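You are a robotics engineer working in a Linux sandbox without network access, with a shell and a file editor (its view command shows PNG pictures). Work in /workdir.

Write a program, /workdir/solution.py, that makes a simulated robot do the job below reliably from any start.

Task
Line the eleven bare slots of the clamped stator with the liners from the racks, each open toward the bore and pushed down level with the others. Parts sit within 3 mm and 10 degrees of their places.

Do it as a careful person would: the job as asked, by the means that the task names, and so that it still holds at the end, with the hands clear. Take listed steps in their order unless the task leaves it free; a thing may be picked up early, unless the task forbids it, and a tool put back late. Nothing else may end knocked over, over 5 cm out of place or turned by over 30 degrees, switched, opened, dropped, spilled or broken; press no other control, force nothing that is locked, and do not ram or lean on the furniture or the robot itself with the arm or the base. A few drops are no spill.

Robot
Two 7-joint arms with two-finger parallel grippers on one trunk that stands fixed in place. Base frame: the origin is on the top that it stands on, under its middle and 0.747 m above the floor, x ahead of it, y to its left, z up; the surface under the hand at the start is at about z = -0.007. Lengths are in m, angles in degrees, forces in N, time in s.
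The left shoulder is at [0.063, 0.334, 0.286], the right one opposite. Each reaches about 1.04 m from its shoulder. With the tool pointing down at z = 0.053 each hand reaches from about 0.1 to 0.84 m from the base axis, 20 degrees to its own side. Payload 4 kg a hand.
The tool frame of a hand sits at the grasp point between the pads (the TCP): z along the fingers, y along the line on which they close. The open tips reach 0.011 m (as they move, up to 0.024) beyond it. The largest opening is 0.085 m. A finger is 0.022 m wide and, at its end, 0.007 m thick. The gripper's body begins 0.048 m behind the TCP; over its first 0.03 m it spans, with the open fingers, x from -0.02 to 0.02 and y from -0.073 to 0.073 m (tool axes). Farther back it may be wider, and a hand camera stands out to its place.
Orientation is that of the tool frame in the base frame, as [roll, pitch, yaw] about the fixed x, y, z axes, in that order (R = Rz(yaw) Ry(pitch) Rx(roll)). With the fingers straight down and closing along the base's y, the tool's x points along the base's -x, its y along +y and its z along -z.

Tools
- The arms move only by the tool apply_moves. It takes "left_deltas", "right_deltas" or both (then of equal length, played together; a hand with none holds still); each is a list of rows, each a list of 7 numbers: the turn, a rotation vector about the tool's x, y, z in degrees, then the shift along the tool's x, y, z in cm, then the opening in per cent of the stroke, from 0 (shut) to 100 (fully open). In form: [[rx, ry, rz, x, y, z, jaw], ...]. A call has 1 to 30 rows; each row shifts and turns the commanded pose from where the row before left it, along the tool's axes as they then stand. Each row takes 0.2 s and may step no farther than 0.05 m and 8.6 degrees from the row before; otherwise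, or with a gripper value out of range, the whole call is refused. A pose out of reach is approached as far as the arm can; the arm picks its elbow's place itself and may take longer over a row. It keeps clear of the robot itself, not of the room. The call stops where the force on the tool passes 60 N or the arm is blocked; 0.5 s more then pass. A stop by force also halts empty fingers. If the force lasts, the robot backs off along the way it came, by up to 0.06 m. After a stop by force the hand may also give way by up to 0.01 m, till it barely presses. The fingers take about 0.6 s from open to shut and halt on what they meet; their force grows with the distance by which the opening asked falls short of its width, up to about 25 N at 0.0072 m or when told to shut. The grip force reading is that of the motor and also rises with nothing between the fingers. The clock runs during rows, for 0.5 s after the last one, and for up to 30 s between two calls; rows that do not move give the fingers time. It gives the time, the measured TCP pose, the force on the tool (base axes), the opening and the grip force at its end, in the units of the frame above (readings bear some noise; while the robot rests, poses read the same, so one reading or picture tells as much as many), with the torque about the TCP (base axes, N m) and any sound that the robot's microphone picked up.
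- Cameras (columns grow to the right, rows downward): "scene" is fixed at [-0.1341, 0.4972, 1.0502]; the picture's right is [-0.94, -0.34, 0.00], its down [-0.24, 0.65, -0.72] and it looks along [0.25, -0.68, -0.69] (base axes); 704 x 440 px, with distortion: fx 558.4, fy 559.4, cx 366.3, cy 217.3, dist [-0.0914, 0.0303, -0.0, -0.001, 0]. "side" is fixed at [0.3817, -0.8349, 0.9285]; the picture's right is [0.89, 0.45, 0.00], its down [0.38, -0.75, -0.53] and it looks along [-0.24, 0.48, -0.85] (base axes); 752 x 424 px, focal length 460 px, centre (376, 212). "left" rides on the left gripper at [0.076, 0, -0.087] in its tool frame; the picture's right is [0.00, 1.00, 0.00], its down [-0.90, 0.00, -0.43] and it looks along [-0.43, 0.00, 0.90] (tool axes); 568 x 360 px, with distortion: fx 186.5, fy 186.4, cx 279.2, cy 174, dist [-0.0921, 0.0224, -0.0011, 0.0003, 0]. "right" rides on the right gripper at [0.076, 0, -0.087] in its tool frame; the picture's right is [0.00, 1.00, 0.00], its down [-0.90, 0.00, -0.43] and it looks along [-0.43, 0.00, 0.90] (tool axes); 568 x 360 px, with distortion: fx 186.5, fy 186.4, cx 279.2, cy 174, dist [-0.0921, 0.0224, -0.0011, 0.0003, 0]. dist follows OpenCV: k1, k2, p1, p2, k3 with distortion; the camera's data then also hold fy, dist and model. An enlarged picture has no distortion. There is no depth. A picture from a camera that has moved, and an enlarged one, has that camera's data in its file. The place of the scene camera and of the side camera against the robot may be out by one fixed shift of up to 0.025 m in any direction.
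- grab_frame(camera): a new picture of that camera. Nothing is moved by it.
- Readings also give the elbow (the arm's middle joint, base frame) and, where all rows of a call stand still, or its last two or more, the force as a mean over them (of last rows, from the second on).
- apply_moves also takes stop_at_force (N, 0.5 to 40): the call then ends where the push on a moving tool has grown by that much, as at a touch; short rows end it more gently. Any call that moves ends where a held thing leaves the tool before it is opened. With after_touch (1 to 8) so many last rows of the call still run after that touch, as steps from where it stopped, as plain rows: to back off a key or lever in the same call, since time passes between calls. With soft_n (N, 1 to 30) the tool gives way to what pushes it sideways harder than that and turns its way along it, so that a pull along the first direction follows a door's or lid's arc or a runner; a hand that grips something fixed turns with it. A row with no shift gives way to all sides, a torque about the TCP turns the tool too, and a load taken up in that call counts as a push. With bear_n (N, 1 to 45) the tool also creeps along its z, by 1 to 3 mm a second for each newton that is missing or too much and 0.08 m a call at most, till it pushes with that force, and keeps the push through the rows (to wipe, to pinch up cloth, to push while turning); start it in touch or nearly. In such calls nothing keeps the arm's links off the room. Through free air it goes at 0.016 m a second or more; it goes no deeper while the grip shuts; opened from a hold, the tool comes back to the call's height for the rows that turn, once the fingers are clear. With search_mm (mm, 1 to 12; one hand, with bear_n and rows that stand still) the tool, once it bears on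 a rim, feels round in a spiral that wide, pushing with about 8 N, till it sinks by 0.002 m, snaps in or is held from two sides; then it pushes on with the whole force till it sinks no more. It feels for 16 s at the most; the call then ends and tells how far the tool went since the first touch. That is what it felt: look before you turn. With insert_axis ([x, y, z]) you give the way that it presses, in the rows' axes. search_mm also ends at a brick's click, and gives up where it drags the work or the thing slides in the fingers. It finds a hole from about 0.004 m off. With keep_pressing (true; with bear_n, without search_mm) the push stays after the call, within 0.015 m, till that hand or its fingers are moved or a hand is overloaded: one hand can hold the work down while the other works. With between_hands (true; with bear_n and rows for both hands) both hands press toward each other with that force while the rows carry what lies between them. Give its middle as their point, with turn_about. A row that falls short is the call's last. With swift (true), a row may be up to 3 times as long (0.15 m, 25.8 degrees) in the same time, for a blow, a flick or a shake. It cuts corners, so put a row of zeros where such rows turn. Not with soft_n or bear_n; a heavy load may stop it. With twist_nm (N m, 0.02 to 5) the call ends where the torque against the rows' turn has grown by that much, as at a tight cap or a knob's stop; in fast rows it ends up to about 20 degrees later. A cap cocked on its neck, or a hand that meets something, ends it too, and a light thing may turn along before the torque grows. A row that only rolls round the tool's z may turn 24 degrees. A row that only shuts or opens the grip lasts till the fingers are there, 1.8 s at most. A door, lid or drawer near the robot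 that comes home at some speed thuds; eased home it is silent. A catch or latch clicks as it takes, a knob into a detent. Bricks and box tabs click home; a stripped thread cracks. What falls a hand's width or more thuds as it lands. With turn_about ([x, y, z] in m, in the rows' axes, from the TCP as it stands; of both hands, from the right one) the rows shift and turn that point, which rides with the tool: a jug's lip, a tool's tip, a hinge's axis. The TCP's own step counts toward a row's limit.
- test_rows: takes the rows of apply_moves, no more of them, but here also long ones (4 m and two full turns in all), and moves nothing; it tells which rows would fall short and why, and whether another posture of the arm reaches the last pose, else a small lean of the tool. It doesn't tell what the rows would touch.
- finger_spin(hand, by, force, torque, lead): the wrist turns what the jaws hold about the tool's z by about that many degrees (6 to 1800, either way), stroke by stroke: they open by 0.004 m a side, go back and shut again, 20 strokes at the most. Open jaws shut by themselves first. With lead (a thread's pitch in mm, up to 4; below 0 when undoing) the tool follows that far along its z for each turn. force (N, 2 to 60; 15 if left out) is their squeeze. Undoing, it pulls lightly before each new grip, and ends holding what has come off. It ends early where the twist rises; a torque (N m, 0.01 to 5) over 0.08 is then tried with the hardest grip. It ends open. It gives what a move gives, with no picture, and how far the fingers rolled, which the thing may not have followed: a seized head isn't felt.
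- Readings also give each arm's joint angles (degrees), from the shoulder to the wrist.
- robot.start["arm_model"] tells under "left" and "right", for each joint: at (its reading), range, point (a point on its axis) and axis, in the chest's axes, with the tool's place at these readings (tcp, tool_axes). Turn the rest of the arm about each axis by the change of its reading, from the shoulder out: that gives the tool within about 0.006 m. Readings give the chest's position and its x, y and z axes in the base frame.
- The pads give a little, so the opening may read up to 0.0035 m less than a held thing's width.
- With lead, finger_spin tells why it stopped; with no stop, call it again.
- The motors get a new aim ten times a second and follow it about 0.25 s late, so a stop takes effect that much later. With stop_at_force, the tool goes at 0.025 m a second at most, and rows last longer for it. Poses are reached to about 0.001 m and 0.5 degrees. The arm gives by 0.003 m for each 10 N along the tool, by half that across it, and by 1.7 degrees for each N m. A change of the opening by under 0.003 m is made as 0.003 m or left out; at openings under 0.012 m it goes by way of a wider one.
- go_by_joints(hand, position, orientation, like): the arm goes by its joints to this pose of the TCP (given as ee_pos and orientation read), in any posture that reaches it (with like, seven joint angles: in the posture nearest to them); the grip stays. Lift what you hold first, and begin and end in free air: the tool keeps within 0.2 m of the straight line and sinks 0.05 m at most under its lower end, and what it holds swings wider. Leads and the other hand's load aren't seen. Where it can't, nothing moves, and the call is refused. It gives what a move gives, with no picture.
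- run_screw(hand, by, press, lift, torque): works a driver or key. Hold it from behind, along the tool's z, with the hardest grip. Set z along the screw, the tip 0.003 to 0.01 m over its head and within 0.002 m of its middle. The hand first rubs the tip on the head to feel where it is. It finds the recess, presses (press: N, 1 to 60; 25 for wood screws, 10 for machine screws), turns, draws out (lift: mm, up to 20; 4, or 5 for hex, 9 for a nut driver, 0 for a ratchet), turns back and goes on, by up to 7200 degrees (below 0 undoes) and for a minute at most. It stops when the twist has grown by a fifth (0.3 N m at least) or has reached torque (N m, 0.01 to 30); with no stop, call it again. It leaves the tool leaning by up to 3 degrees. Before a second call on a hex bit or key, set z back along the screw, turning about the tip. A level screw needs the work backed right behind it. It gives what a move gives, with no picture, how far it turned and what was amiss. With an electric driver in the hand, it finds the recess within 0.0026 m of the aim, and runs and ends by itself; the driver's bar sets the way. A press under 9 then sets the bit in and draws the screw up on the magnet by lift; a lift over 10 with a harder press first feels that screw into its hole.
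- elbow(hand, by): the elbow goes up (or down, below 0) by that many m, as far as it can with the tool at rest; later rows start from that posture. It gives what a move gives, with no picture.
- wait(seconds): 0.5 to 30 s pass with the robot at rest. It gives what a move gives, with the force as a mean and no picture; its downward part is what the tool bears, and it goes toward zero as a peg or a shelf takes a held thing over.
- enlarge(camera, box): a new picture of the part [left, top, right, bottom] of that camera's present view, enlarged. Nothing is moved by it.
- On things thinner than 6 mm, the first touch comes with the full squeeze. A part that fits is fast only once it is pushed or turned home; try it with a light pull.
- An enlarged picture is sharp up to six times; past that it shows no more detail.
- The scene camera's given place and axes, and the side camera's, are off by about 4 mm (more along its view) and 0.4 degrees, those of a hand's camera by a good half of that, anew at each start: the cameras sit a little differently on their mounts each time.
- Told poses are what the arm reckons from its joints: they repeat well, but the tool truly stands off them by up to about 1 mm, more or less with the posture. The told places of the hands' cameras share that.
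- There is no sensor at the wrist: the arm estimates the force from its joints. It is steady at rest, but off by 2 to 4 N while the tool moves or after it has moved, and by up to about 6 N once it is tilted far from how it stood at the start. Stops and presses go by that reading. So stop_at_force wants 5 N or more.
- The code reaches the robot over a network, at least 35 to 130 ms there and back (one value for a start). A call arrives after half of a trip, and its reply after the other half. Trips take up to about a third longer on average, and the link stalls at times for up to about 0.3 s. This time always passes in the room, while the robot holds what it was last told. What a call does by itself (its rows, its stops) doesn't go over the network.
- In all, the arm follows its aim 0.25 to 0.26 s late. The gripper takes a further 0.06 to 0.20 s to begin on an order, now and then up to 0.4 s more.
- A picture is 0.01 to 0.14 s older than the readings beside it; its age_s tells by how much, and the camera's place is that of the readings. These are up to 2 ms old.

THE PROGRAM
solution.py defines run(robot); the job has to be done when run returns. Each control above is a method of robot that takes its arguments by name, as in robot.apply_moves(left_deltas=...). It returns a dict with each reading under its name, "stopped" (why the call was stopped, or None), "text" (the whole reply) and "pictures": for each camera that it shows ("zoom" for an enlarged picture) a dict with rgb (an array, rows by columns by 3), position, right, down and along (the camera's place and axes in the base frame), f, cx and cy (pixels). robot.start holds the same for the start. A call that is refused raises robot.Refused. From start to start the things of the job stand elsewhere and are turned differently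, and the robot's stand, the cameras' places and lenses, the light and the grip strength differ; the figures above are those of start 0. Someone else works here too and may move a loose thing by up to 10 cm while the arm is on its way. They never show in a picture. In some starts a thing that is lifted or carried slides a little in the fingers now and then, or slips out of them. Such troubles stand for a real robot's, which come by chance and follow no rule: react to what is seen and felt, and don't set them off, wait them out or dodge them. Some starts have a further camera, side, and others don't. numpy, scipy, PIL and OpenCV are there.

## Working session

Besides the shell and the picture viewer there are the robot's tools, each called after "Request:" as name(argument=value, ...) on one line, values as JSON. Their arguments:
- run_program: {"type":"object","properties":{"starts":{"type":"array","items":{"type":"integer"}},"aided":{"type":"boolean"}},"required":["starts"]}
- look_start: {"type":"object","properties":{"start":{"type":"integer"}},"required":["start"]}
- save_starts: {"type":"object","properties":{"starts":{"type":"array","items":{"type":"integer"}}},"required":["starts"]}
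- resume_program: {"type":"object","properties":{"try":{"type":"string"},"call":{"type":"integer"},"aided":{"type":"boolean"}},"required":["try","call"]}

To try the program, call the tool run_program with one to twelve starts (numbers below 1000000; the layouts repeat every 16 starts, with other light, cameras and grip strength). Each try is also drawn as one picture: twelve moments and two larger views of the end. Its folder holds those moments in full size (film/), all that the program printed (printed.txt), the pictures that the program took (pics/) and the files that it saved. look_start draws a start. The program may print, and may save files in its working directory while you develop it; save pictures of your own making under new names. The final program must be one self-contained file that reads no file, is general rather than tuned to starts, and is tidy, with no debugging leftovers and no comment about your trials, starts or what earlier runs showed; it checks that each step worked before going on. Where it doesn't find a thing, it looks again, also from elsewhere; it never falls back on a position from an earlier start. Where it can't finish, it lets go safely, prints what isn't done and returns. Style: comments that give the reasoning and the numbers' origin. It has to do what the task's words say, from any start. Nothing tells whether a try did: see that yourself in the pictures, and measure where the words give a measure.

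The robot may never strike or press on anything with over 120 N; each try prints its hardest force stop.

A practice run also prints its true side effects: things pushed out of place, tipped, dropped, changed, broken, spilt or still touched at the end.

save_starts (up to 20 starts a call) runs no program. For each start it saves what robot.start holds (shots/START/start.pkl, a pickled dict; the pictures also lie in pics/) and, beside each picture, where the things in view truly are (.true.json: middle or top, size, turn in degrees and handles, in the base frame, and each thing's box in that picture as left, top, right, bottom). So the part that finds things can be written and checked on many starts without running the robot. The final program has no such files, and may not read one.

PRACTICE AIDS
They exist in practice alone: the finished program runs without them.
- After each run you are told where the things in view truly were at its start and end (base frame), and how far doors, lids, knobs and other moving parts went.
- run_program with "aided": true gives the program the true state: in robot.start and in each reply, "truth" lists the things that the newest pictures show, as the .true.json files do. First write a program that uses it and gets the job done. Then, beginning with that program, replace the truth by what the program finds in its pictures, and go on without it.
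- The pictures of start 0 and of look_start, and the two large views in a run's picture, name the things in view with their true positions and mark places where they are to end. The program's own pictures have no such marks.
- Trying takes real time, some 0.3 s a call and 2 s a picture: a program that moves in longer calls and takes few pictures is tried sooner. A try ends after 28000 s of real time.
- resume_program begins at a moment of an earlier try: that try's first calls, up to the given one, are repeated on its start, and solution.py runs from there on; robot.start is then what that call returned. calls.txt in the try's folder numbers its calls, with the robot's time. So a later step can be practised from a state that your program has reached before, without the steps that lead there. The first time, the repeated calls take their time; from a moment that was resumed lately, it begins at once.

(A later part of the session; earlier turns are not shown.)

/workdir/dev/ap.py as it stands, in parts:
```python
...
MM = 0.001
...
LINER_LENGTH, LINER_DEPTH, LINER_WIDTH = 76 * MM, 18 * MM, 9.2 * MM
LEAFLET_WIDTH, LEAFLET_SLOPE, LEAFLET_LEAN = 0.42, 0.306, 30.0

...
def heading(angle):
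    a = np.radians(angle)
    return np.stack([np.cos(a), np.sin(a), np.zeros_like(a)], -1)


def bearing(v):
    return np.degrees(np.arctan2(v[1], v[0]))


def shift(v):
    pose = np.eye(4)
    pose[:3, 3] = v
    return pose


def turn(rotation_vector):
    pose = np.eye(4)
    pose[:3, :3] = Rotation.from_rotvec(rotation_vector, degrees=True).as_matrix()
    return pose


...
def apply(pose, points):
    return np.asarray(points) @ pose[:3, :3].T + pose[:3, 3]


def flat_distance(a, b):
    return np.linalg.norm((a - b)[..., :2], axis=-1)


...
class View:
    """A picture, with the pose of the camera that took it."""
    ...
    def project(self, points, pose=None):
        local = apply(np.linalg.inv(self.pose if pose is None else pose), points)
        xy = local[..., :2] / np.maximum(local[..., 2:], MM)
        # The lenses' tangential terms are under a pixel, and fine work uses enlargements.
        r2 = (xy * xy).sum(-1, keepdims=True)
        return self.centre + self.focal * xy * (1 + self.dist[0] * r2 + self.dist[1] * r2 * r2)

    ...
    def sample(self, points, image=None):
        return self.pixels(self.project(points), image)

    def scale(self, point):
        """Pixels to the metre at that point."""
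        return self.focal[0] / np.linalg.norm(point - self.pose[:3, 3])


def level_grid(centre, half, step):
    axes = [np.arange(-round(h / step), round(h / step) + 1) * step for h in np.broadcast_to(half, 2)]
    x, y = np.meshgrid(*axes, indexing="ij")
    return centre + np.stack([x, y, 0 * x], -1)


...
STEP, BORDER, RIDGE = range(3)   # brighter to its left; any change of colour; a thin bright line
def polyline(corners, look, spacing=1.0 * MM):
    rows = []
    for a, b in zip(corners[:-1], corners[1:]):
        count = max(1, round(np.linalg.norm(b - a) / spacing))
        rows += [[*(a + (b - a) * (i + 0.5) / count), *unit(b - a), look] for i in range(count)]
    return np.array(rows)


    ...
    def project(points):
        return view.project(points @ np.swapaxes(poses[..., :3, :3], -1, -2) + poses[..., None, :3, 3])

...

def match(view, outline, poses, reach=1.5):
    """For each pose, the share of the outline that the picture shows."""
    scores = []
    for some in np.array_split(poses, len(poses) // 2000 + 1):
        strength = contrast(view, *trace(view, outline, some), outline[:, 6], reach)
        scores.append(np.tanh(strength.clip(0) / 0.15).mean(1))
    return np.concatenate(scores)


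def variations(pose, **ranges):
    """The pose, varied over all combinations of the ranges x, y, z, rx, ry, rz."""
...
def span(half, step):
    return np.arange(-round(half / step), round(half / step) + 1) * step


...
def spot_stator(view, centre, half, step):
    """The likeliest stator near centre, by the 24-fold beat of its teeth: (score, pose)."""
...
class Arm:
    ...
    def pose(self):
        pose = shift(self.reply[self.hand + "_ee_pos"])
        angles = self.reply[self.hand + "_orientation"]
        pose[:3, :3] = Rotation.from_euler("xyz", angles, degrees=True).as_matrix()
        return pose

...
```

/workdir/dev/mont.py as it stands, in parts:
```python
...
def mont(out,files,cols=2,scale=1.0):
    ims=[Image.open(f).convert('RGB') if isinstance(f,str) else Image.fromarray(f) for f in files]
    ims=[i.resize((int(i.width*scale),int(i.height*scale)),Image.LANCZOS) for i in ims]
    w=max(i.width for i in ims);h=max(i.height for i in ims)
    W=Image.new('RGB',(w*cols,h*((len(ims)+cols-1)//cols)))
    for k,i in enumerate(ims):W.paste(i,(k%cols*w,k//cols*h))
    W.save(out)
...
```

```bash
cd /workdir && cat dev/t8.py dev/t7.py dev/mont.py; cat solution.py
```

```text
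from ap import *
import pickle,time
np.set_printoptions(precision=2,suppress=True,linewidth=170)
for n in ['s0','s1','s2','s3','s4']:
    v=View(pickle.load(open(f'runs/004_start4/{n}.pkl','rb')));t=time.time()
    sc,P=spot_stator(v,np.array([.22,-.05,.073]),.1,.001)
    P2,sh=fit(v,ring_outline([]),P,(10,10,10,.01,.01,1),(4,2,1))
    s=lined_scores(v,P2)
    P3,sh3=fit(v,ring_outline(np.nonzero(s<.45)[0]),P2,(10,10,10,.01,.01,1),(1.5,.7))
    print(round(sc,2),P[:3,3]*1e3,P2[:3,3]*1e3,round(bearing(P2[:,0]),2),round(sh,2),P3[:3,3]*1e3,round(bearing(P3[:,0]),2),round(sh3,2),round(time.time()-t,2));print(s)
from ap import *
import pickle,glob,time
S=[(.222,-.426,-6),(.216,.11,-6),(.26,-.144,-1),(.29,-.356,0),(.216,-.06,-7),(.28,-.294,6),(.262,-.116,45),(.278,.132,-41),(.32,-.304,40),(.238,.086,-45),(.264,-.108,-3),(.27,-.162,47),(.272,-.094,0),(.294,-.388,0),(.268,-.37,-4),(.292,-.156,3)]
for s in range(16):
    st=pickle.load(open(f'shots/{s}/start.pkl','rb'));tr=pickle.load(open(glob.glob(f'runs/00[67]_start{s}')[0]+'/truth.pkl','rb'))
    L=[t for t in tr if 'slot liner' in t['name']];tz=L[0]['foot_top_z'][1]-.084
    c=np.array([*S[s][:2],tz+.08]);A=S[s][2]
    L.sort(key=lambda t:-np.array(t['centre'])@heading(A+90))
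    obs=TRUNK+[wall_distance(heading(A),c@heading(A)+.35)]
    t0=time.time();out=''
    for h in('left','right'):
        K=Chain(st,h)
        def best(P,hs):
            for ch,(pitch,flip) in zip('0123abcFGH',[(0,0),(10,0),(20,0),(30,0),(-10,0),(-20,0),(-30,0),(0,1),(20,1),(-20,1)]):
                T=P@shift((.002,0,.012))@turn(-pitch*Y)@turn(180*flip*Z)@shift((0,0,-.01))
                q,cost=K.stances([raised(T,x) for x in hs],obs)
                if len(q):return ch+('!' if cost.min()>50 else ' ')
            return '- '
        out+=f" {h[0]}: "+''.join(best(downward([*t['centre'][:2],tz+.084],t['yaw']+90),(.1,0)) for t in L)+'| '+''.join(best(downward(c+heading(A+15*k)*SEAT_RADIUS+.008*Z,A+15*k),(.1,.028)) for k in range(5,-6,-1))+'  '
    print(f'{s:2d}',out,round(time.time()-t0,1))
import sys
from PIL import Image
def mont(out,files,cols=2,scale=1.0):
    ims=[Image.open(f).convert('RGB') if isinstance(f,str) else Image.fromarray(f) for f in files]
    ims=[i.resize((int(i.width*scale),int(i.height*scale)),Image.LANCZOS) for i in ims]
    w=max(i.width for i in ims);h=max(i.height for i in ims)
    W=Image.new('RGB',(w*cols,h*((len(ims)+cols-1)//cols)))
    for k,i in enumerate(ims):W.paste(i,(k%cols*w,k//cols*h))
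    W.save(out)
if __name__=='__main__':
    mont('/workdir/pics/m.png',sys.argv[3:],int(sys.argv[1]),float(sys.argv[2]))
import numpy as np, cv2, pickle, json, time
from scipy.spatial.transform import Rotation as Rot
from PIL import Image

def Rdown(yaw):
    # tool pointing down; tool x (camera side) points along base angle yaw
    c,s=np.cos(np.radians(yaw)),np.sin(np.radians(yaw))
    x=np.array([c,s,0]);z=np.array([0,0,-1.]);return np.stack([x,np.cross(z,x),z],1)

class Arm:
    def __init__(s,robot,name):
        s.r=robot;s.n=name;s.last=robot.start;s.jaw=100*min(1,robot.start[name+'_grip_width']/0.085)
        s.p,s.R=s.meas()
    def meas(s):
        return np.array(s.last[s.n+'_ee_pos']),Rot.from_euler('xyz',s.last[s.n+'_orientation'],degrees=True).as_matrix()
    def rows(s,p,R,jaw=None,step=0.04,turn=8.0,p0=None,R0=None):
        p0=s.p if p0 is None else p0;R0=s.R if R0 is None else R0
        jaw=s.jaw if jaw is None else jaw
        rv=Rot.from_matrix(R0.T@R).as_rotvec()
        n=max(1,int(np.ceil(max(np.linalg.norm(p-p0)/step,np.degrees(np.linalg.norm(rv))/turn))))
        out=[];Rc=R0
        for i in range(n):
            out.append([*np.degrees(rv/n),*(Rc.T@(p-p0)/n*100),jaw]);Rc=Rc@Rot.from_rotvec(rv/n).as_matrix()
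        return [[float(v) for v in r] for r in out]
    def go(s,p,R=None,jaw=None,step=0.04,turn=8.0,hold=0,**kw):
        R=s.R if R is None else R;p=np.array(p,float)
        if jaw is not None:s.jaw=jaw
        rows=s.rows(p,R,step=step,turn=turn)+[[0,0,0,0,0,0,s.jaw]]*hold
        for i in range(0,len(rows),30):
            s.last=s.r.apply_moves(**{s.n+'_deltas':rows[i:i+30]},**kw)
            if s.last['stopped']:break
        s.p,s.R=p,R
        mp,mR=s.meas()
        print(s.n,'t',s.last['time'],'go',np.round(p,4),'err mm',np.round((mp-p)*1000,1),'rot',np.round(Rot.from_matrix(R.T@mR).as_rotvec(degrees=True),2),'F',s.last[s.n+'_wrist_force'],'w',s.last[s.n+'_grip_width'],s.last[s.n+'_gripper_force'],'stop',s.last['stopped'],'q',s.last[s.n+'_joint angles'])
        if s.last['stopped']: s.p,s.R=mp,mR
        return s.last
def proj(c,P):
    d=np.atleast_2d(P)-c['position'];z=d@c['along'];x=d@c['right']/z;y=d@c['down']/z
    if 'dist' in c:
        k1,k2,p1,p2,k3=c['dist'];r2=x*x+y*y;g=1+k1*r2+k2*r2**2+k3*r2**3
        x,y=x*g+2*p1*x*y+p2*(r2+2*x*x),y*g+p1*(r2+2*y*y)+2*p2*x*y
    return np.stack([c['cx']+c['f']*x,c['cy']+c.get('fy',c['f'])*y],1)
def save(name,pic,rep=None):
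    Image.fromarray(pic['rgb']).save(name+'.png')
    d=dict(pic)
    if rep is not None: d['rep']={k:v for k,v in rep.items() if k!='pictures'}
    pickle.dump(d,open(name+'.pkl','wb'))
def handcam(robot,arm):
    s=robot.start;c=s['pictures'][arm.n]
    R0=Rot.from_euler('xyz',s[arm.n+'_orientation'],degrees=True).as_matrix();p0=np.array(s[arm.n+'_ee_pos'])
    p,R=arm.meas();M=R@R0.T;o=dict(c)
    o['position']=p+M@(c['position']-p0)
    for k in('right','down','along'):o[k]=M@c[k]
    return o
def zoom_at(robot,arm,P,name=None,margin=3):
    c=handcam(robot,arm);uv=proj(c,P)
    lo=np.maximum(uv.min(0)-margin,0);hi=np.minimum(uv.max(0)+margin,[568,360])
    box=[int(lo[0]),int(lo[1]),int(hi[0]),int(hi[1])]
    r=robot.enlarge(camera=arm.n,box=box);z=r['pictures']['zoom']
    print('zoom',name,box,z['f'],z['cx'],z['cy'],z['rgb'].shape)
    if name:save(name,z,arm.last)
    return z
def cube(c,h):
    return np.array([[c[0]+i*h[0],c[1]+j*h[1],c[2]+k*h[2]] for i in(-1,1) for j in(-1,1) for k in(-1,1)])
def ring(c,r):
    a=np.linspace(0,2*np.pi,24);return np.stack([c[0]+r*np.cos(a),c[1]+r*np.sin(a),c[2]+0*a],1)
def rodrigues(a,t):
    K=np.array([[0,-a[2],a[1]],[a[2],0,-a[0]],[-a[1],a[0],0]]);return np.eye(3)+np.sin(t)*K+(1-np.cos(t))*K@K
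class Kin:
    def __init__(s,start,name):
        m=start['arm_model'][name];C=np.array(start['chest axes']).T;o=np.array(start['chest position'])
        s.at=np.array(m['at']);s.range=np.array(m['range']);s.pt=np.array(m['point'])@C.T+o;s.ax=np.array(m['axis'])@C.T
        s.ax/=np.linalg.norm(s.ax,axis=1)[:,None]
        s.tcp=C@np.array(m['tcp'])+o;s.R=C@np.array(m['tool_axes']).T
    def fk(s,q):
        R=np.eye(3);t=np.zeros(3);P=[];A=[]
        for i in range(7):
            P.append(R@s.pt[i]+t);A.append(R@s.ax[i])
            R=R@rodrigues(s.ax[i],np.radians(q[i]-s.at[i]));t=P[-1]-R@s.pt[i]
        return R@s.tcp+t,R@s.R,np.array(P),np.array(A)
    def ik(s,p,R,q):
        q=np.array(q,float)
        for _ in range(50):
            p0,R0,P,A=s.fk(q);e=np.r_[p-p0,0.3*Rot.from_matrix(R@R0.T).as_rotvec()]
            if np.linalg.norm(e)<1e-5:break
            J=np.r_[np.cross(A,p0-P).T,0.3*A.T];d=J.T@np.linalg.solve(J@J.T+1e-5*np.eye(6),e);q+=np.degrees(d)*min(1,0.3/abs(d).max())
        return q
def run(robot):
    np.set_printoptions(precision=3,suppress=True,linewidth=150)
    L=Arm(robot,'left');Rr=Arm(robot,'right');K={h:Kin(robot.start,h) for h in('left','right')}
    def gj(A,p,R,seed=None):
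        p=np.array(p);q=K[A.n].ik(p,R,A.last[A.n+'_joint angles'] if seed is None else seed)
        r=robot.go_by_joints(hand=A.n,position=p.tolist(),orientation=Rot.from_matrix(R).as_euler('xyz',degrees=True).tolist(),like=q.tolist())
        A.last=r;A.p,A.R=p,R
        print(A.n,r['time'],'want',q,'got',r[A.n+'_joint angles'],r[A.n+'_ee_pos'],r['stopped'],r['text'].split('\n')[-1])
    # right camera looks along +y, level
    Rl=Rot.from_euler('x',64.5,degrees=True).as_matrix()@Rdown(270)
    Rl=Rot.from_euler('x',85,degrees=True).as_matrix()@Rdown(90)
    Rr.go([0.4,-0.3,0.42])
    gj(Rr,[0.35,-0.2,0.42],Rdown(90))
    L.go([0.3,0.25,0.3],Rdown(180),jaw=25)
    gj(Rr,[0.3,-0.05,0.33],Rl)
    zoom_at(robot,Rr,cube(L.p+[0,0,0.1],[0.15,0.0,0.14]),'g1')
    gj(L,L.p,Rdown(270))
    zoom_at(robot,Rr,cube(L.p+[0,0,0.1],[0.15,0.0,0.14]),'g2')
    zoom_at(robot,Rr,cube(L.p+[0,0,0.03],[0.08,0.0,0.06]),'g3')
    # does a following row start from the commanded pose?
    for i in range(3):L.go(L.p+[0,0,0.02])
    gj(L,[0.3,0.35,0.45],Rdown(0))
    gj(Rr,[0.3,-0.1,0.3],Rdown(0))
    gj(Rr,[0.2,0.0,0.18],Rot.from_euler('y',25,degrees=True).as_matrix()@Rdown(0))
    zoom_at(robot,Rr,cube([0,0,0.13],[0.08,0.1,0.13]),'m1')
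    gj(Rr,[0.3,-0.25,0.4],Rdown(0))
    for cam in('scene','side'):
        for n,P in(('mast',cube([-0.03,0,0.2],[0.15,0.1,0.2])),('leaf',cube([0.477,-0.215,0.13],[0.12,0.23,0.14]))):
            uv=proj(robot.start['pictures'][cam],P);sh=robot.start['pictures'][cam]['rgb'].shape
            box=np.r_[np.maximum(uv.min(0),0),np.minimum(uv.max(0),[sh[1],sh[0]])].astype(int).tolist()
            save(n+cam,robot.enlarge(camera=cam,box=box)['pictures']['zoom'])
    print(' '*3000)
```

View /workdir/start0/pics/000_scene.png

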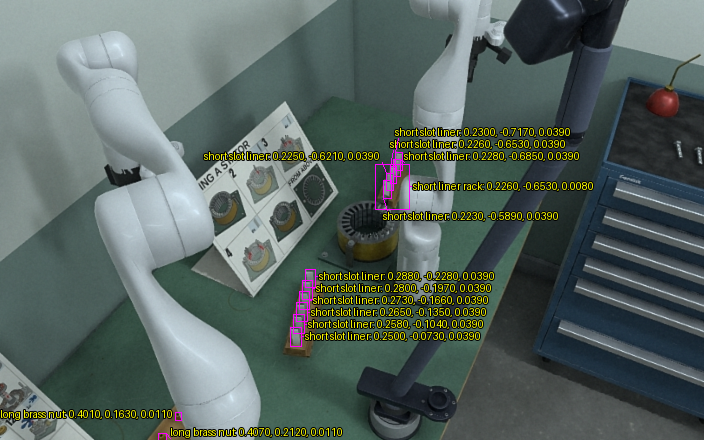

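```bash
cd /workdir && ls runs/004_start4 runs/007_start4 runs/003_start4 pics; python3 - <<'E'
import pickle,glob
from dev.mont import mont
ims=[]
for s in (0,4,7,8):
    d=glob.glob(f'runs/00[67]_start{s}')[0]
    for h in('left','right'): ims.append(pickle.load(open(f'{d}/z_{h}.pkl','rb'))['rgb'])
mont('pics/m.png',ims,2,1.0)
E
```

```text
pics:
all_left.png
all_right.png
all_scene.png
all_side.png
m.png
m1.png

runs/003_start4:
calls.txt
film
film.png
leaf.pkl
leaf.png
leaf1.pkl
leaf1.png
leaf2.pkl
leaf2.png
leaf6.pkl
leaf6.png
pics
printed.txt
rack.pkl
rack.png
rackz.pkl
rackz.png
rackzz.pkl
rackzz.png
solution.py
stator_side.pkl
stator_side.png
top.pkl
top.png
topz.pkl
topz.png

runs/004_start4:
at.pkl
at.png
calls.txt
film
film.png
held.pkl
held.png
lined.pkl
lined.png
pics
pre.pkl
pre.png
prez.pkl
prez.png
printed.txt
r.pkl
r.png
s0.pkl
s0.png
s1.pkl
s1.png
s2.pkl
s2.png
s3.pkl
s3.png
s4.pkl
s4.png
shut.pkl
shut.png
side1.pkl
side1.png
side2.pkl
side2.png
side3.pkl
side3.png
slot.pkl
slot.png
solution.py

runs/007_start4:
calls.txt
film
film.png
pics
printed.txt
raw_left.pkl
raw_left.png
raw_right.pkl
raw_right.png
solution.py
truth.pkl
z_left.pkl
z_left.png
z_right.pkl
z_right.png
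```

View /workdir/pics/m.png

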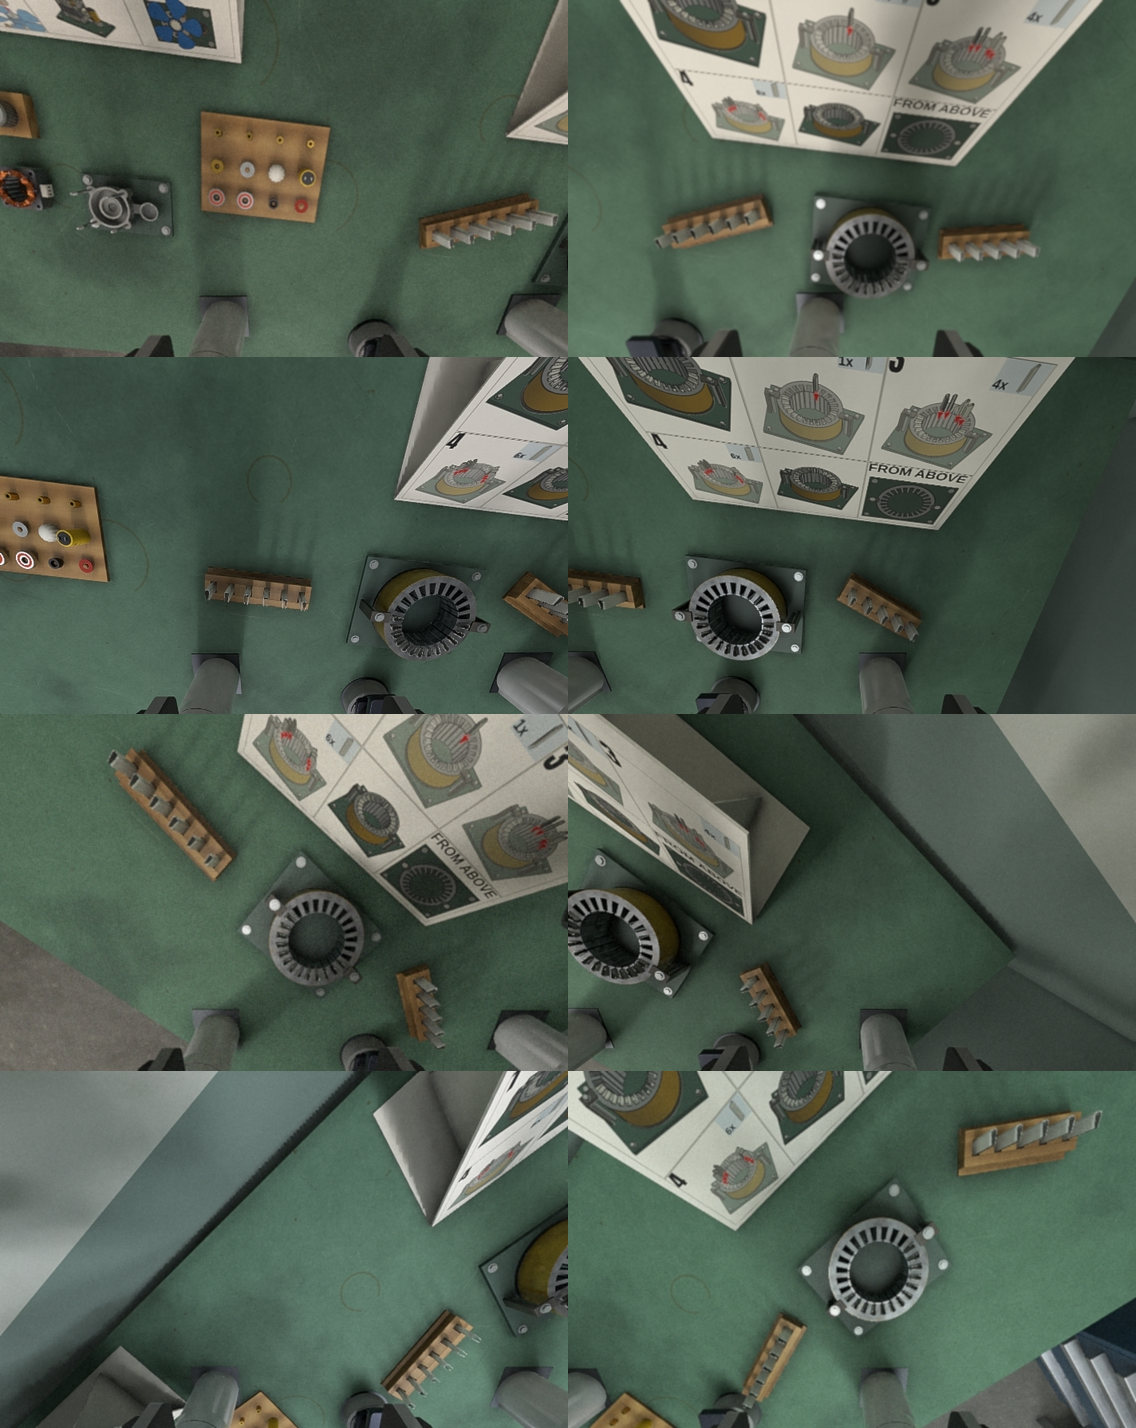

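```bash
cd /workdir && python3 dev/mont.py 3 0.9 runs/004_start4/{s0,s2,slot,pre,prez,at,shut,held,lined}.png runs/003_start4/{rackz,rackzz,topz}.png; python3 -c "
import pickle
for t in pickle.load(open('runs/007_start4/truth.pkl','rb')): 
    if 'liner' in t['name']: print(t)
" | head -5
```

```text
{'name': 'short slot liner', 'centre': [0.265, 0.315, 0.043], 'size': [0.009, 0.018, 0.076], 'yaw': -97.0, 'tilt': 0, 'foot_top_z': [0.005, 0.081]}
{'name': 'short slot liner', 'centre': [0.261, 0.283, 0.043], 'size': [0.009, 0.018, 0.076], 'yaw': -97.0, 'tilt': 0, 'foot_top_z': [0.005, 0.081]}
{'name': 'short slot liner', 'centre': [0.257, 0.251, 0.043], 'size': [0.009, 0.018, 0.076], 'yaw': -97.0, 'tilt': 0, 'foot_top_z': [0.005, 0.081]}
{'name': 'short slot liner', 'centre': [0.253, 0.22, 0.043], 'size': [0.009, 0.018, 0.076], 'yaw': -97.0, 'tilt': 0, 'foot_top_z': [0.005, 0.081]}
{'name': 'short slot liner', 'centre': [0.249, 0.188, 0.043], 'size': [0.009, 0.018, 0.076], 'yaw': -97.0, 'tilt': 0, 'foot_top_z': [0.005, 0.081]}
```

View /workdir/pics/m.png

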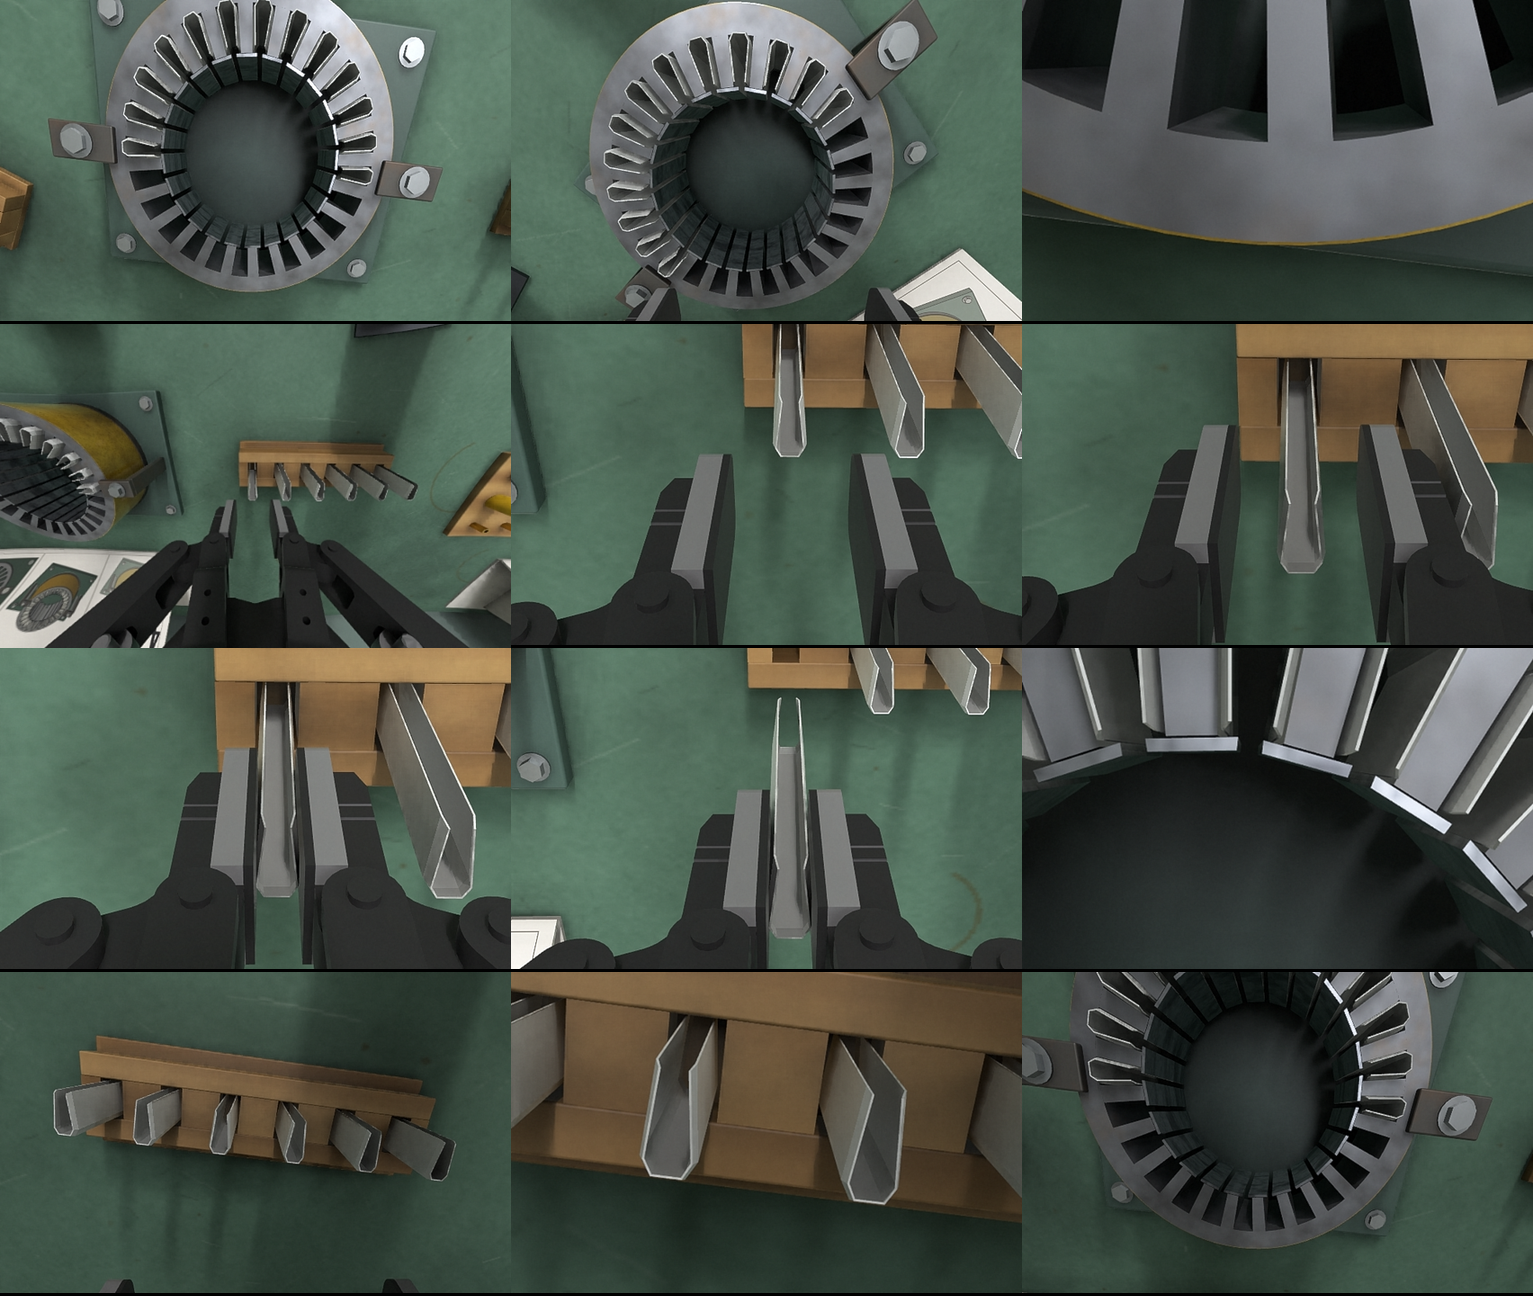

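```bash
cd /workdir && python3 - <<'E'
import pickle,numpy as np
for s in range(16):
    st=pickle.load(open(f'shots/{s}/start.pkl','rb'))
    print(s,st['left_ee_pos'],st['left_orientation'],np.round(st['left_joint angles']),st['right_ee_pos'],np.round(st['right_joint angles']),list(st['pictures']))
print(st['arm_model']['left']['range'])
E
sed -n '/^def run/,$p' runs/007_start4/solution.py; nproc; python3 -c "import numpy,scipy,cv2;print(numpy.__version__,scipy.__version__,cv2.__version__)"
```

```text
0 [0.4595, -0.0093, 0.3788] [180.0, 0.0, 180.0] [ 40.  30.   1.  53.  -0.  97. 140.] [0.062, -0.6771, 0.3531] [-81.   4.  10.  93.  -1.  82. -89.] ['scene', 'right', 'left', 'side']
1 [0.4503, 0.5178, 0.3393] [180.0, 0.0, -180.0] [  -4.   18.   31.   81.   -9.   84. -145.] [0.3749, 0.0351, 0.2526] [ 47.  26.  -2.  83.   1.  71. 130.] ['scene', 'right', 'left', 'side']
2 [0.4528, -0.0793, 0.3592] [-180.0, 0.0, -180.0] [ 38.  39. -22.  43.  14. 100. 127.] [0.4076, -0.4766, 0.3412] [  26.   13.   62.   92.  -12.   82. -143.] ['scene', 'right', 'left', 'side']
3 [0.4588, -0.0303, 0.3679] [-179.9, 0.0, 180.0] [ 41.  32.  -2.  51.   1.  96. 138.] [0.1729, -0.6615, 0.3129] [ -55.    6.   18.   99.   -2.   75. -106.] ['scene', 'right', 'left', 'side']
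4 [0.3599, 0.1087, 0.3609] [180.0, 0.0, 179.9] [ 19.   9. -21.  87.   3.  84. 140.] [0.4719, -0.2698, 0.2944] [-27.  23. -50.  89.  18.  76. 154.] ['scene', 'right', 'left', 'side']
5 [0.5399, -0.0655, 0.2851] [-180.0, 0.1, -180.0] [ 40.  47.   2.  39.  -1.  94. 141.] [0.2073, -0.7815, 0.2758] [ -60.   24.   19.   82.   -8.   75. -101.] ['scene', 'right', 'left', 'side']
6 [0.5431, 0.0051, 0.2797] [-180.0, 0.0, 179.9] [ 24.  42. -23.  54.  15.  87. 138.] [0.4712, -0.4133, 0.3393] [  33.   23.   67.   85.  -21.   86. -147.] ['scene', 'right', 'left', 'side']
7 [0.4624, 0.523, 0.3597] [179.9, 0.0, 179.9] [   7.   22.   51.   76.  -17.   90. -138.] [0.3757, 0.0247, 0.2994] [ 48.  23.   0.  78.   0.  78. 132.] ['scene', 'right', 'left', 'side']
8 [0.4579, -0.04, 0.3848] [180.0, 0.0, -180.0] [ 43.  34.   1.  45.  -1. 101. 138.] [0.4178, -0.4679, 0.3682] [  27.   14.   63.   86.  -12.   87. -144.] ['scene', 'right', 'left', 'side']
9 [0.3911, 0.3776, 0.3772] [180.0, 0.1, 180.0] [106. -34.  72.  92.  32.  98. 148.] [0.3731, -0.047, 0.3032] [ 36.  17.  -8.  88.   2.  76. 136.] ['scene', 'right', 'left', 'side']
10 [0.4577, -0.0462, 0.3756] [180.0, 0.0, 180.0] [ 43.  34.  -0.  46.   0. 100. 137.] [0.5029, -0.4712, 0.3253] [  18.   28.   60.   78.  -24.   87. -140.] ['scene', 'right', 'left', 'side']
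11 [0.4592, -0.0061, 0.3792] [-179.9, 0.0, -180.0] [ 39.  30.  -1.  53.   0.  97. 140.] [0.3635, -0.45, 0.3679] [  -6.    1.   16.   94.   -0.   85. -158.] ['scene', 'right', 'left', 'side']
12 [0.543, -0.0172, 0.299] [-180.0, 0.0, -180.0] [ 33.  42.  -6.  46.   4.  92. 142.] [0.4212, -0.3434, 0.2805] [-57.  41. -95. 100.  41.  86. 136.] ['scene', 'right', 'left', 'side']
13 [0.452, -0.0834, 0.3203] [-180.0, 0.0, 180.0] [ 48.  37.   3.  51.  -2.  92. 135.] [0.1685, -0.6625, 0.3543] [ -62.    5.   11.   93.   -1.   82. -107.] ['scene', 'right', 'left', 'side']
14 [0.4567, -0.0522, 0.3762] [180.0, 0.0, 179.9] [ 40.  36. -10.  44.   6. 100. 133.] [0.0624, -0.6762, 0.349] [-82.   5.   9.  94.  -1.  82. -89.] ['scene', 'right', 'left', 'side']
15 [0.5436, -0.0078, 0.3215] [-180.0, 0.0, 180.0] [ 31.  42. -11.  44.   7.  95. 142.] [0.4438, -0.443, 0.3308] [  32.   20.   68.   90.  -18.   83. -143.] ['scene', 'right', 'left', 'side']
[[-175.0, 175.0], [-126.0, 126.0], [-175.0, 175.0], [2.0, 145.0], [-175.0, 175.0], [-117.0, 117.0], [-175.0, 175.0]]
def run(robot):
    np.set_printoptions(precision=3,suppress=True,linewidth=150)
    truth={}
    for h,sg,y in (('left',1,0.2),('right',-1,-0.25)):
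        A=Arm(robot,h);K=Kin(robot.start,h)
        A.go([A.p[0],A.p[1],0.42])
    for h,sg,y in (('left',1,0.2),('right',-1,-0.25)):
        A=Arm(robot,h);K=Kin(robot.start,h)
        p=np.array([0.31,y,0.45]);R=Rdown(0)
        q=K.ik(p,R,[0,0,0,90,0,90,0])
        t=time.time()
        r=robot.go_by_joints(hand=h,position=p.tolist(),orientation=Rot.from_matrix(R).as_euler('xyz',degrees=True).tolist(),like=q.tolist())
        A.last=r
        print(h,r['time'],round(time.time()-t,1),'from',robot.start[h+'_joint angles'],'want',q,'got',r[h+'_joint angles'],r[h+'_ee_pos'],r['stopped'])
        r=robot.grab_frame(camera=h);save('raw_'+h,r['pictures'][h],A.last)
        for t in r['truth']:truth[(t['name'],tuple(t['centre']))]=t
        r=robot.enlarge(camera=h,box=[114,0,454,215]);save('z_'+h,r['pictures']['zoom'],A.last)
    pickle.dump(list(truth.values()),open('truth.pkl','wb'))
    print(' '*3000)
2
2.3.5 1.16.1 4.12.0
```

```bash
cd /workdir && cat > src/b3_bench.py <<'E'
# ---------------------------------------------------------------- leaflet and racks

def find_leaflet(view, bench):
    """The pose of the middle of the leaflet's lower edge, and the share of it that shows."""
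    top = LEAFLET_SLOPE * np.array([np.sin(np.radians(LEAFLET_LEAN)), 0, np.cos(np.radians(LEAFLET_LEAN))])
    side = LEAFLET_WIDTH / 2 * Y
    outline = polyline([top / 2 + side, side, -side, top / 2 - side], STEP, 10 * MM)
    poses = variations(bench @ shift(0.18 * X), x=span(0.1, 5 * MM), y=span(0.25, 8 * MM), rz=span(24, 1.5))
    scores = match(view, outline, poses, reach=8 * MM * view.scale(bench[:3, 3]), full=0.6)
    return poses[scores.argmax()], scores.max()


def woodiness(rgb, white):
    """1 for the racks' orange wood, 0 for grey, green and yellow."""
    red, green, blue = np.moveaxis(np.nan_to_num(rgb) / white + 5, -1, 0)
    return np.clip((red / green - 1.1) / 0.1, 0, 1) * np.clip((green / blue - 1.1) / 0.1, 0, 1)


def spot_rack(view, bench, side, white):
    """The likeliest rack on that side (+1 left, -1 right) of the stator: (score, pose)."""
    step = 3 * MM
    local = level_grid(np.array([0, side * 0.28, RACK_HEIGHT / 2]), 0.34, step)
    grid = apply(bench, local)
    wood = woodiness(view.sample(grid), white) * (np.linalg.norm(local, axis=-1) > 0.11)
    near = flat_distance(local, side * 0.28 * Y) < 0.2
    around = level_grid(np.zeros(3), 0.14, step)
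    best = (-np.inf, None)
    for yaw in span(88, 4):
        across, along = np.abs(around @ heading(yaw)), np.abs(around @ heading(yaw + 90))
        inside = (across < RACK_WIDTH / 2) & (along < RACK_LENGTH / 2)
        border = (across < RACK_WIDTH / 2 + 0.03) & (along < RACK_LENGTH / 2 + 0.03) & ~inside
        # Wood all round it speaks for a tray or a board.
        score = near * signal.fftconvolve(wood, inside / inside.sum() - 2 * border / border.sum(), "same")
        if score.max() > best[0]:
            place = local[np.unravel_index(score.argmax(), score.shape)]
            best = (score.max(), bench @ shift(place * (1, 1, 0)) @ turn(yaw * Z))
    return best


E
python3 - <<'E'
import re
p='/workdir/src/b_view.py';s=open(p).read()
s=s.replace('''def match(view, outline, poses, reach=1.5):
    """For each pose, the share of the outline that the picture shows."""''','''def match(view, outline, poses, reach=1.5, full=0.15):
    """For each pose, the share of the outline that shows, a contrast of full counting as seen."""''').replace("strength.clip(0) / 0.15","strength.clip(0) / full")
open(p,'w').write(s)
p='/workdir/src/a_head.py';s=open(p).read()
s=s.replace("LEAFLET_WIDTH,","RACK_LENGTH, RACK_WIDTH, RACK_HEIGHT = 0.192, 0.06, 0.03    # the longer of the two\nLEAFLET_WIDTH,")
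open(p,'w').write(s)
E
cat > dev/build.sh <<'E'
#!/bin/bash
# build.sh [dev tail]
cd /workdir
cat src/a_head.py src/b_view.py src/b2_stator.py src/b3_bench.py $(ls src/b4*.py 2>/dev/null) src/c_plan.py src/d_arm.py $(ls src/e*.py 2>/dev/null) > dev/ap.py
cat dev/ap.py "$@" > solution.py
E
chmod +x dev/build.sh; dev/build.sh
cat > dev/t9.py <<'E'
from ap import *
from mont import mont
import pickle,glob,time
np.set_printoptions(precision=3,suppress=True,linewidth=170)
A=[-6,-6,-1,0,-7,6,45,-41,40,-45,-3,47,0,0,-4,3]
ims=[]
for s in range(16):
    d=glob.glob(f'runs/00[67]_start{s}')[0];tr=pickle.load(open(d+'/truth.pkl','rb'))
    V=[View(pickle.load(open(f'{d}/z_{h}.pkl','rb'))) for h in('left','right')]
    t=time.time()
    r=[spot_stator(v,np.array([.3,0,.075]),(.35,.8),.002) for v in V];i=int(r[1][0]>r[0][0]);P=r[i][1];v=V[i]
    bench=shift(P[:3,3]-.08*Z)@turn(A[s]*Z)
    Lf,sc=find_leaflet(v,bench);rel=np.linalg.inv(bench)@Lf
    out=f'{s} st {r[i][0]:.2f} leaf {sc:.2f} {rel[:2,3]} {bearing(rel[:,0]):.0f} '
    im=v.rgb.astype(np.uint8).copy()
    cv2.polylines(im,[v.project(apply(Lf,[(.153,.21,.265),(0,.21,0),(0,-.21,0),(.153,-.21,.265)])).astype(np.int32)],0,(255,0,0))
    for side in(1,-1):
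        vv=min(V,key=lambda v:flat_distance(v.pose[:3,3],apply(bench,side*.28*Y)))
        white=np.nanmedian(vv.sample(apply(P,.072*heading(np.arange(0,360,5.)))),0);white=np.nan_to_num(white/white.mean(),nan=1)
        sc,R=spot_rack(vv,bench,side,white)
        T=min([t for t in tr if 'liner rack' in t['name']],key=lambda t:flat_distance(np.array(t['centre']),R[:3,3]))
        rel=np.linalg.inv(bench)@R
        out+=f"| {sc:.2f} e{(R[:2,3]-T['centre'][:2])*1e3//1} {(bearing(R[:,0])-T['yaw'])%180-90:.0f} rel {rel[:2,3]} {bearing(rel[:,0]):.0f} "
    print(out,round(time.time()-t,1));ims.append(im)
mont('pics/m.png',ims,4,.65)
E
python3 dev/t9.py
```

```text
Traceback (most recent call last):
  File "/workdir/dev/t9.py", line 21, in <module>
    T=min([t for t in tr if 'liner rack' in t['name']],key=lambda t:flat_distance(np.array(t['centre']),R[:3,3]))
ValueError: min() iterable argument is empty
```

```bash
cd /workdir && python3 - <<'E'
p='dev/t9.py';s=open(p).read()
s=s.replace("""T=min([t for t in tr if 'liner rack' in t['name']],key=lambda t:flat_distance(np.array(t['centre']),R[:3,3]))""","""LL=[t for t in tr if 'slot liner' in t['name'] and side*apply(np.linalg.inv(bench),t['centre'])[1]>0];T=dict(centre=np.mean([t['centre'] for t in LL],0),yaw=LL[0]['yaw'])""")
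open(p,'w').write(s)
E
python3 dev/t9.py
```

```text
0 st 0.43 leaf 0.87 [0.16  0.072] 0 | 0.57 e[3. 0.] 0 rel [0.021 0.28 ] 20 | 0.50 e[8. 1.] -1 rel [ 0.036 -0.223] 8  1.9
1 st 0.53 leaf 0.86 [0.17  0.032] 14 | 0.59 e[ 0. -1.] 1 rel [-0.027  0.241] 20 | 0.53 e[8. 9.] 0 rel [ 0.063 -0.277] -8  1.9
2 st 0.58 leaf 0.72 [ 0.165 -0.104] 3 | 0.50 e[ 6. -1.] 1 rel [-0.036  0.259] -8 | 0.62 e[ 3. -7.] 1 rel [-0.015 -0.313] 4  1.8
3 st 0.64 leaf 0.87 [0.145 0.072] -2 | 0.49 e[9. 1.] 1 rel [0.006 0.274] 36 | 0.53 e[5. 1.] -1 rel [ 0.033 -0.247] 24  1.9
4 st 0.58 leaf 0.86 [ 0.18  -0.128] 1 | 0.70 e[ 0. -7.] 0 rel [0.006 0.292] -0 | 0.56 e[6. 8.] -1 rel [ 0.042 -0.247] -24  1.8
5 st 0.59 leaf 0.74 [0.17  0.104] 10 | 0.33 e[ 8. -4.] 0 rel [0.024 0.274] 24 | 0.61 e[ 2. -1.] 1 rel [-0.066 -0.298] 16  1.8
6 st 0.61 leaf 0.75 [0.16  0.024] 12 | 0.73 e[-2.  3.] 1 rel [0.03  0.238] 4 | 0.61 e[-3. -1.] -2 rel [ 0.048 -0.28 ] -24  1.8
7 st 0.49 leaf 0.54 [0.13  0.056] 3 | 0.63 e[-1. -3.] 2 rel [-0.012  0.283] -4 | 0.60 e[-11. -11.] -1 rel [ 0.039 -0.283] -28  1.8
8 st 0.59 leaf 0.60 [ 0.195 -0.056] -1 | 0.55 e[-3. -4.] 1 rel [-0.009  0.271] 20 | 0.54 e[ -1. -11.] 0 rel [ 0.003 -0.277] -32  1.8
9 st 0.50 leaf 0.48 [0.155 0.152] -11 | 0.76 e[4. 0.] 1 rel [0.033 0.235] -20 | 0.60 e[-1. -9.] -1 rel [ 0.009 -0.286] 4  1.8
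10 st 0.63 leaf 0.71 [0.125 0.064] -2 | 0.66 e[-2. -7.] 1 rel [-0.015  0.229] -8 | 0.51 e[ -2. -11.] 2 rel [-0.024 -0.295] -12  1.8
11 st 0.64 leaf 0.71 [ 0.18 -0.04] 12 | 0.65 e[0. 3.] -1 rel [0.063 0.28 ] 12 | 0.61 e[0. 0.] 0 rel [-0.018 -0.229] -16  1.8
12 st 0.64 leaf 0.89 [ 0.145 -0.08 ] 14 | 0.73 e[1. 2.] 0 rel [-0.039  0.238] 4 | 0.55 e[ 6. -9.] -1 rel [ 0.018 -0.271] 12  1.8
13 st 0.51 leaf 0.90 [0.14  0.016] 6 | 0.60 e[-2.  2.] 1 rel [0.009 0.298] 12 | 0.55 e[ 2. 13.] 6 rel [ 0.009 -0.238] 28  1.8
14 st 0.49 leaf 0.85 [0.125 0.064] -3 | 0.60 e[ 1. -4.] 2 rel [-0.012  0.268] 40 | 0.58 e[4. 3.] 0 rel [ 0.003 -0.292] 20  1.8
15 st 0.66 leaf 0.80 [0.155 0.016] 3 | 0.49 e[-1. -3.] 0 rel [-0.06   0.271] -32 | 0.59 e[4. 8.] 0 rel [ 0.072 -0.217] -16  1.8/workdir/dev/t9.py:19: RuntimeWarning: All-NaN slice encountered
  white=np.nanmedian(vv.sample(apply(P,.072*heading(np.arange(0,360,5.)))),0);white=np.nan_to_num(white/white.mean(),nan=1)
```

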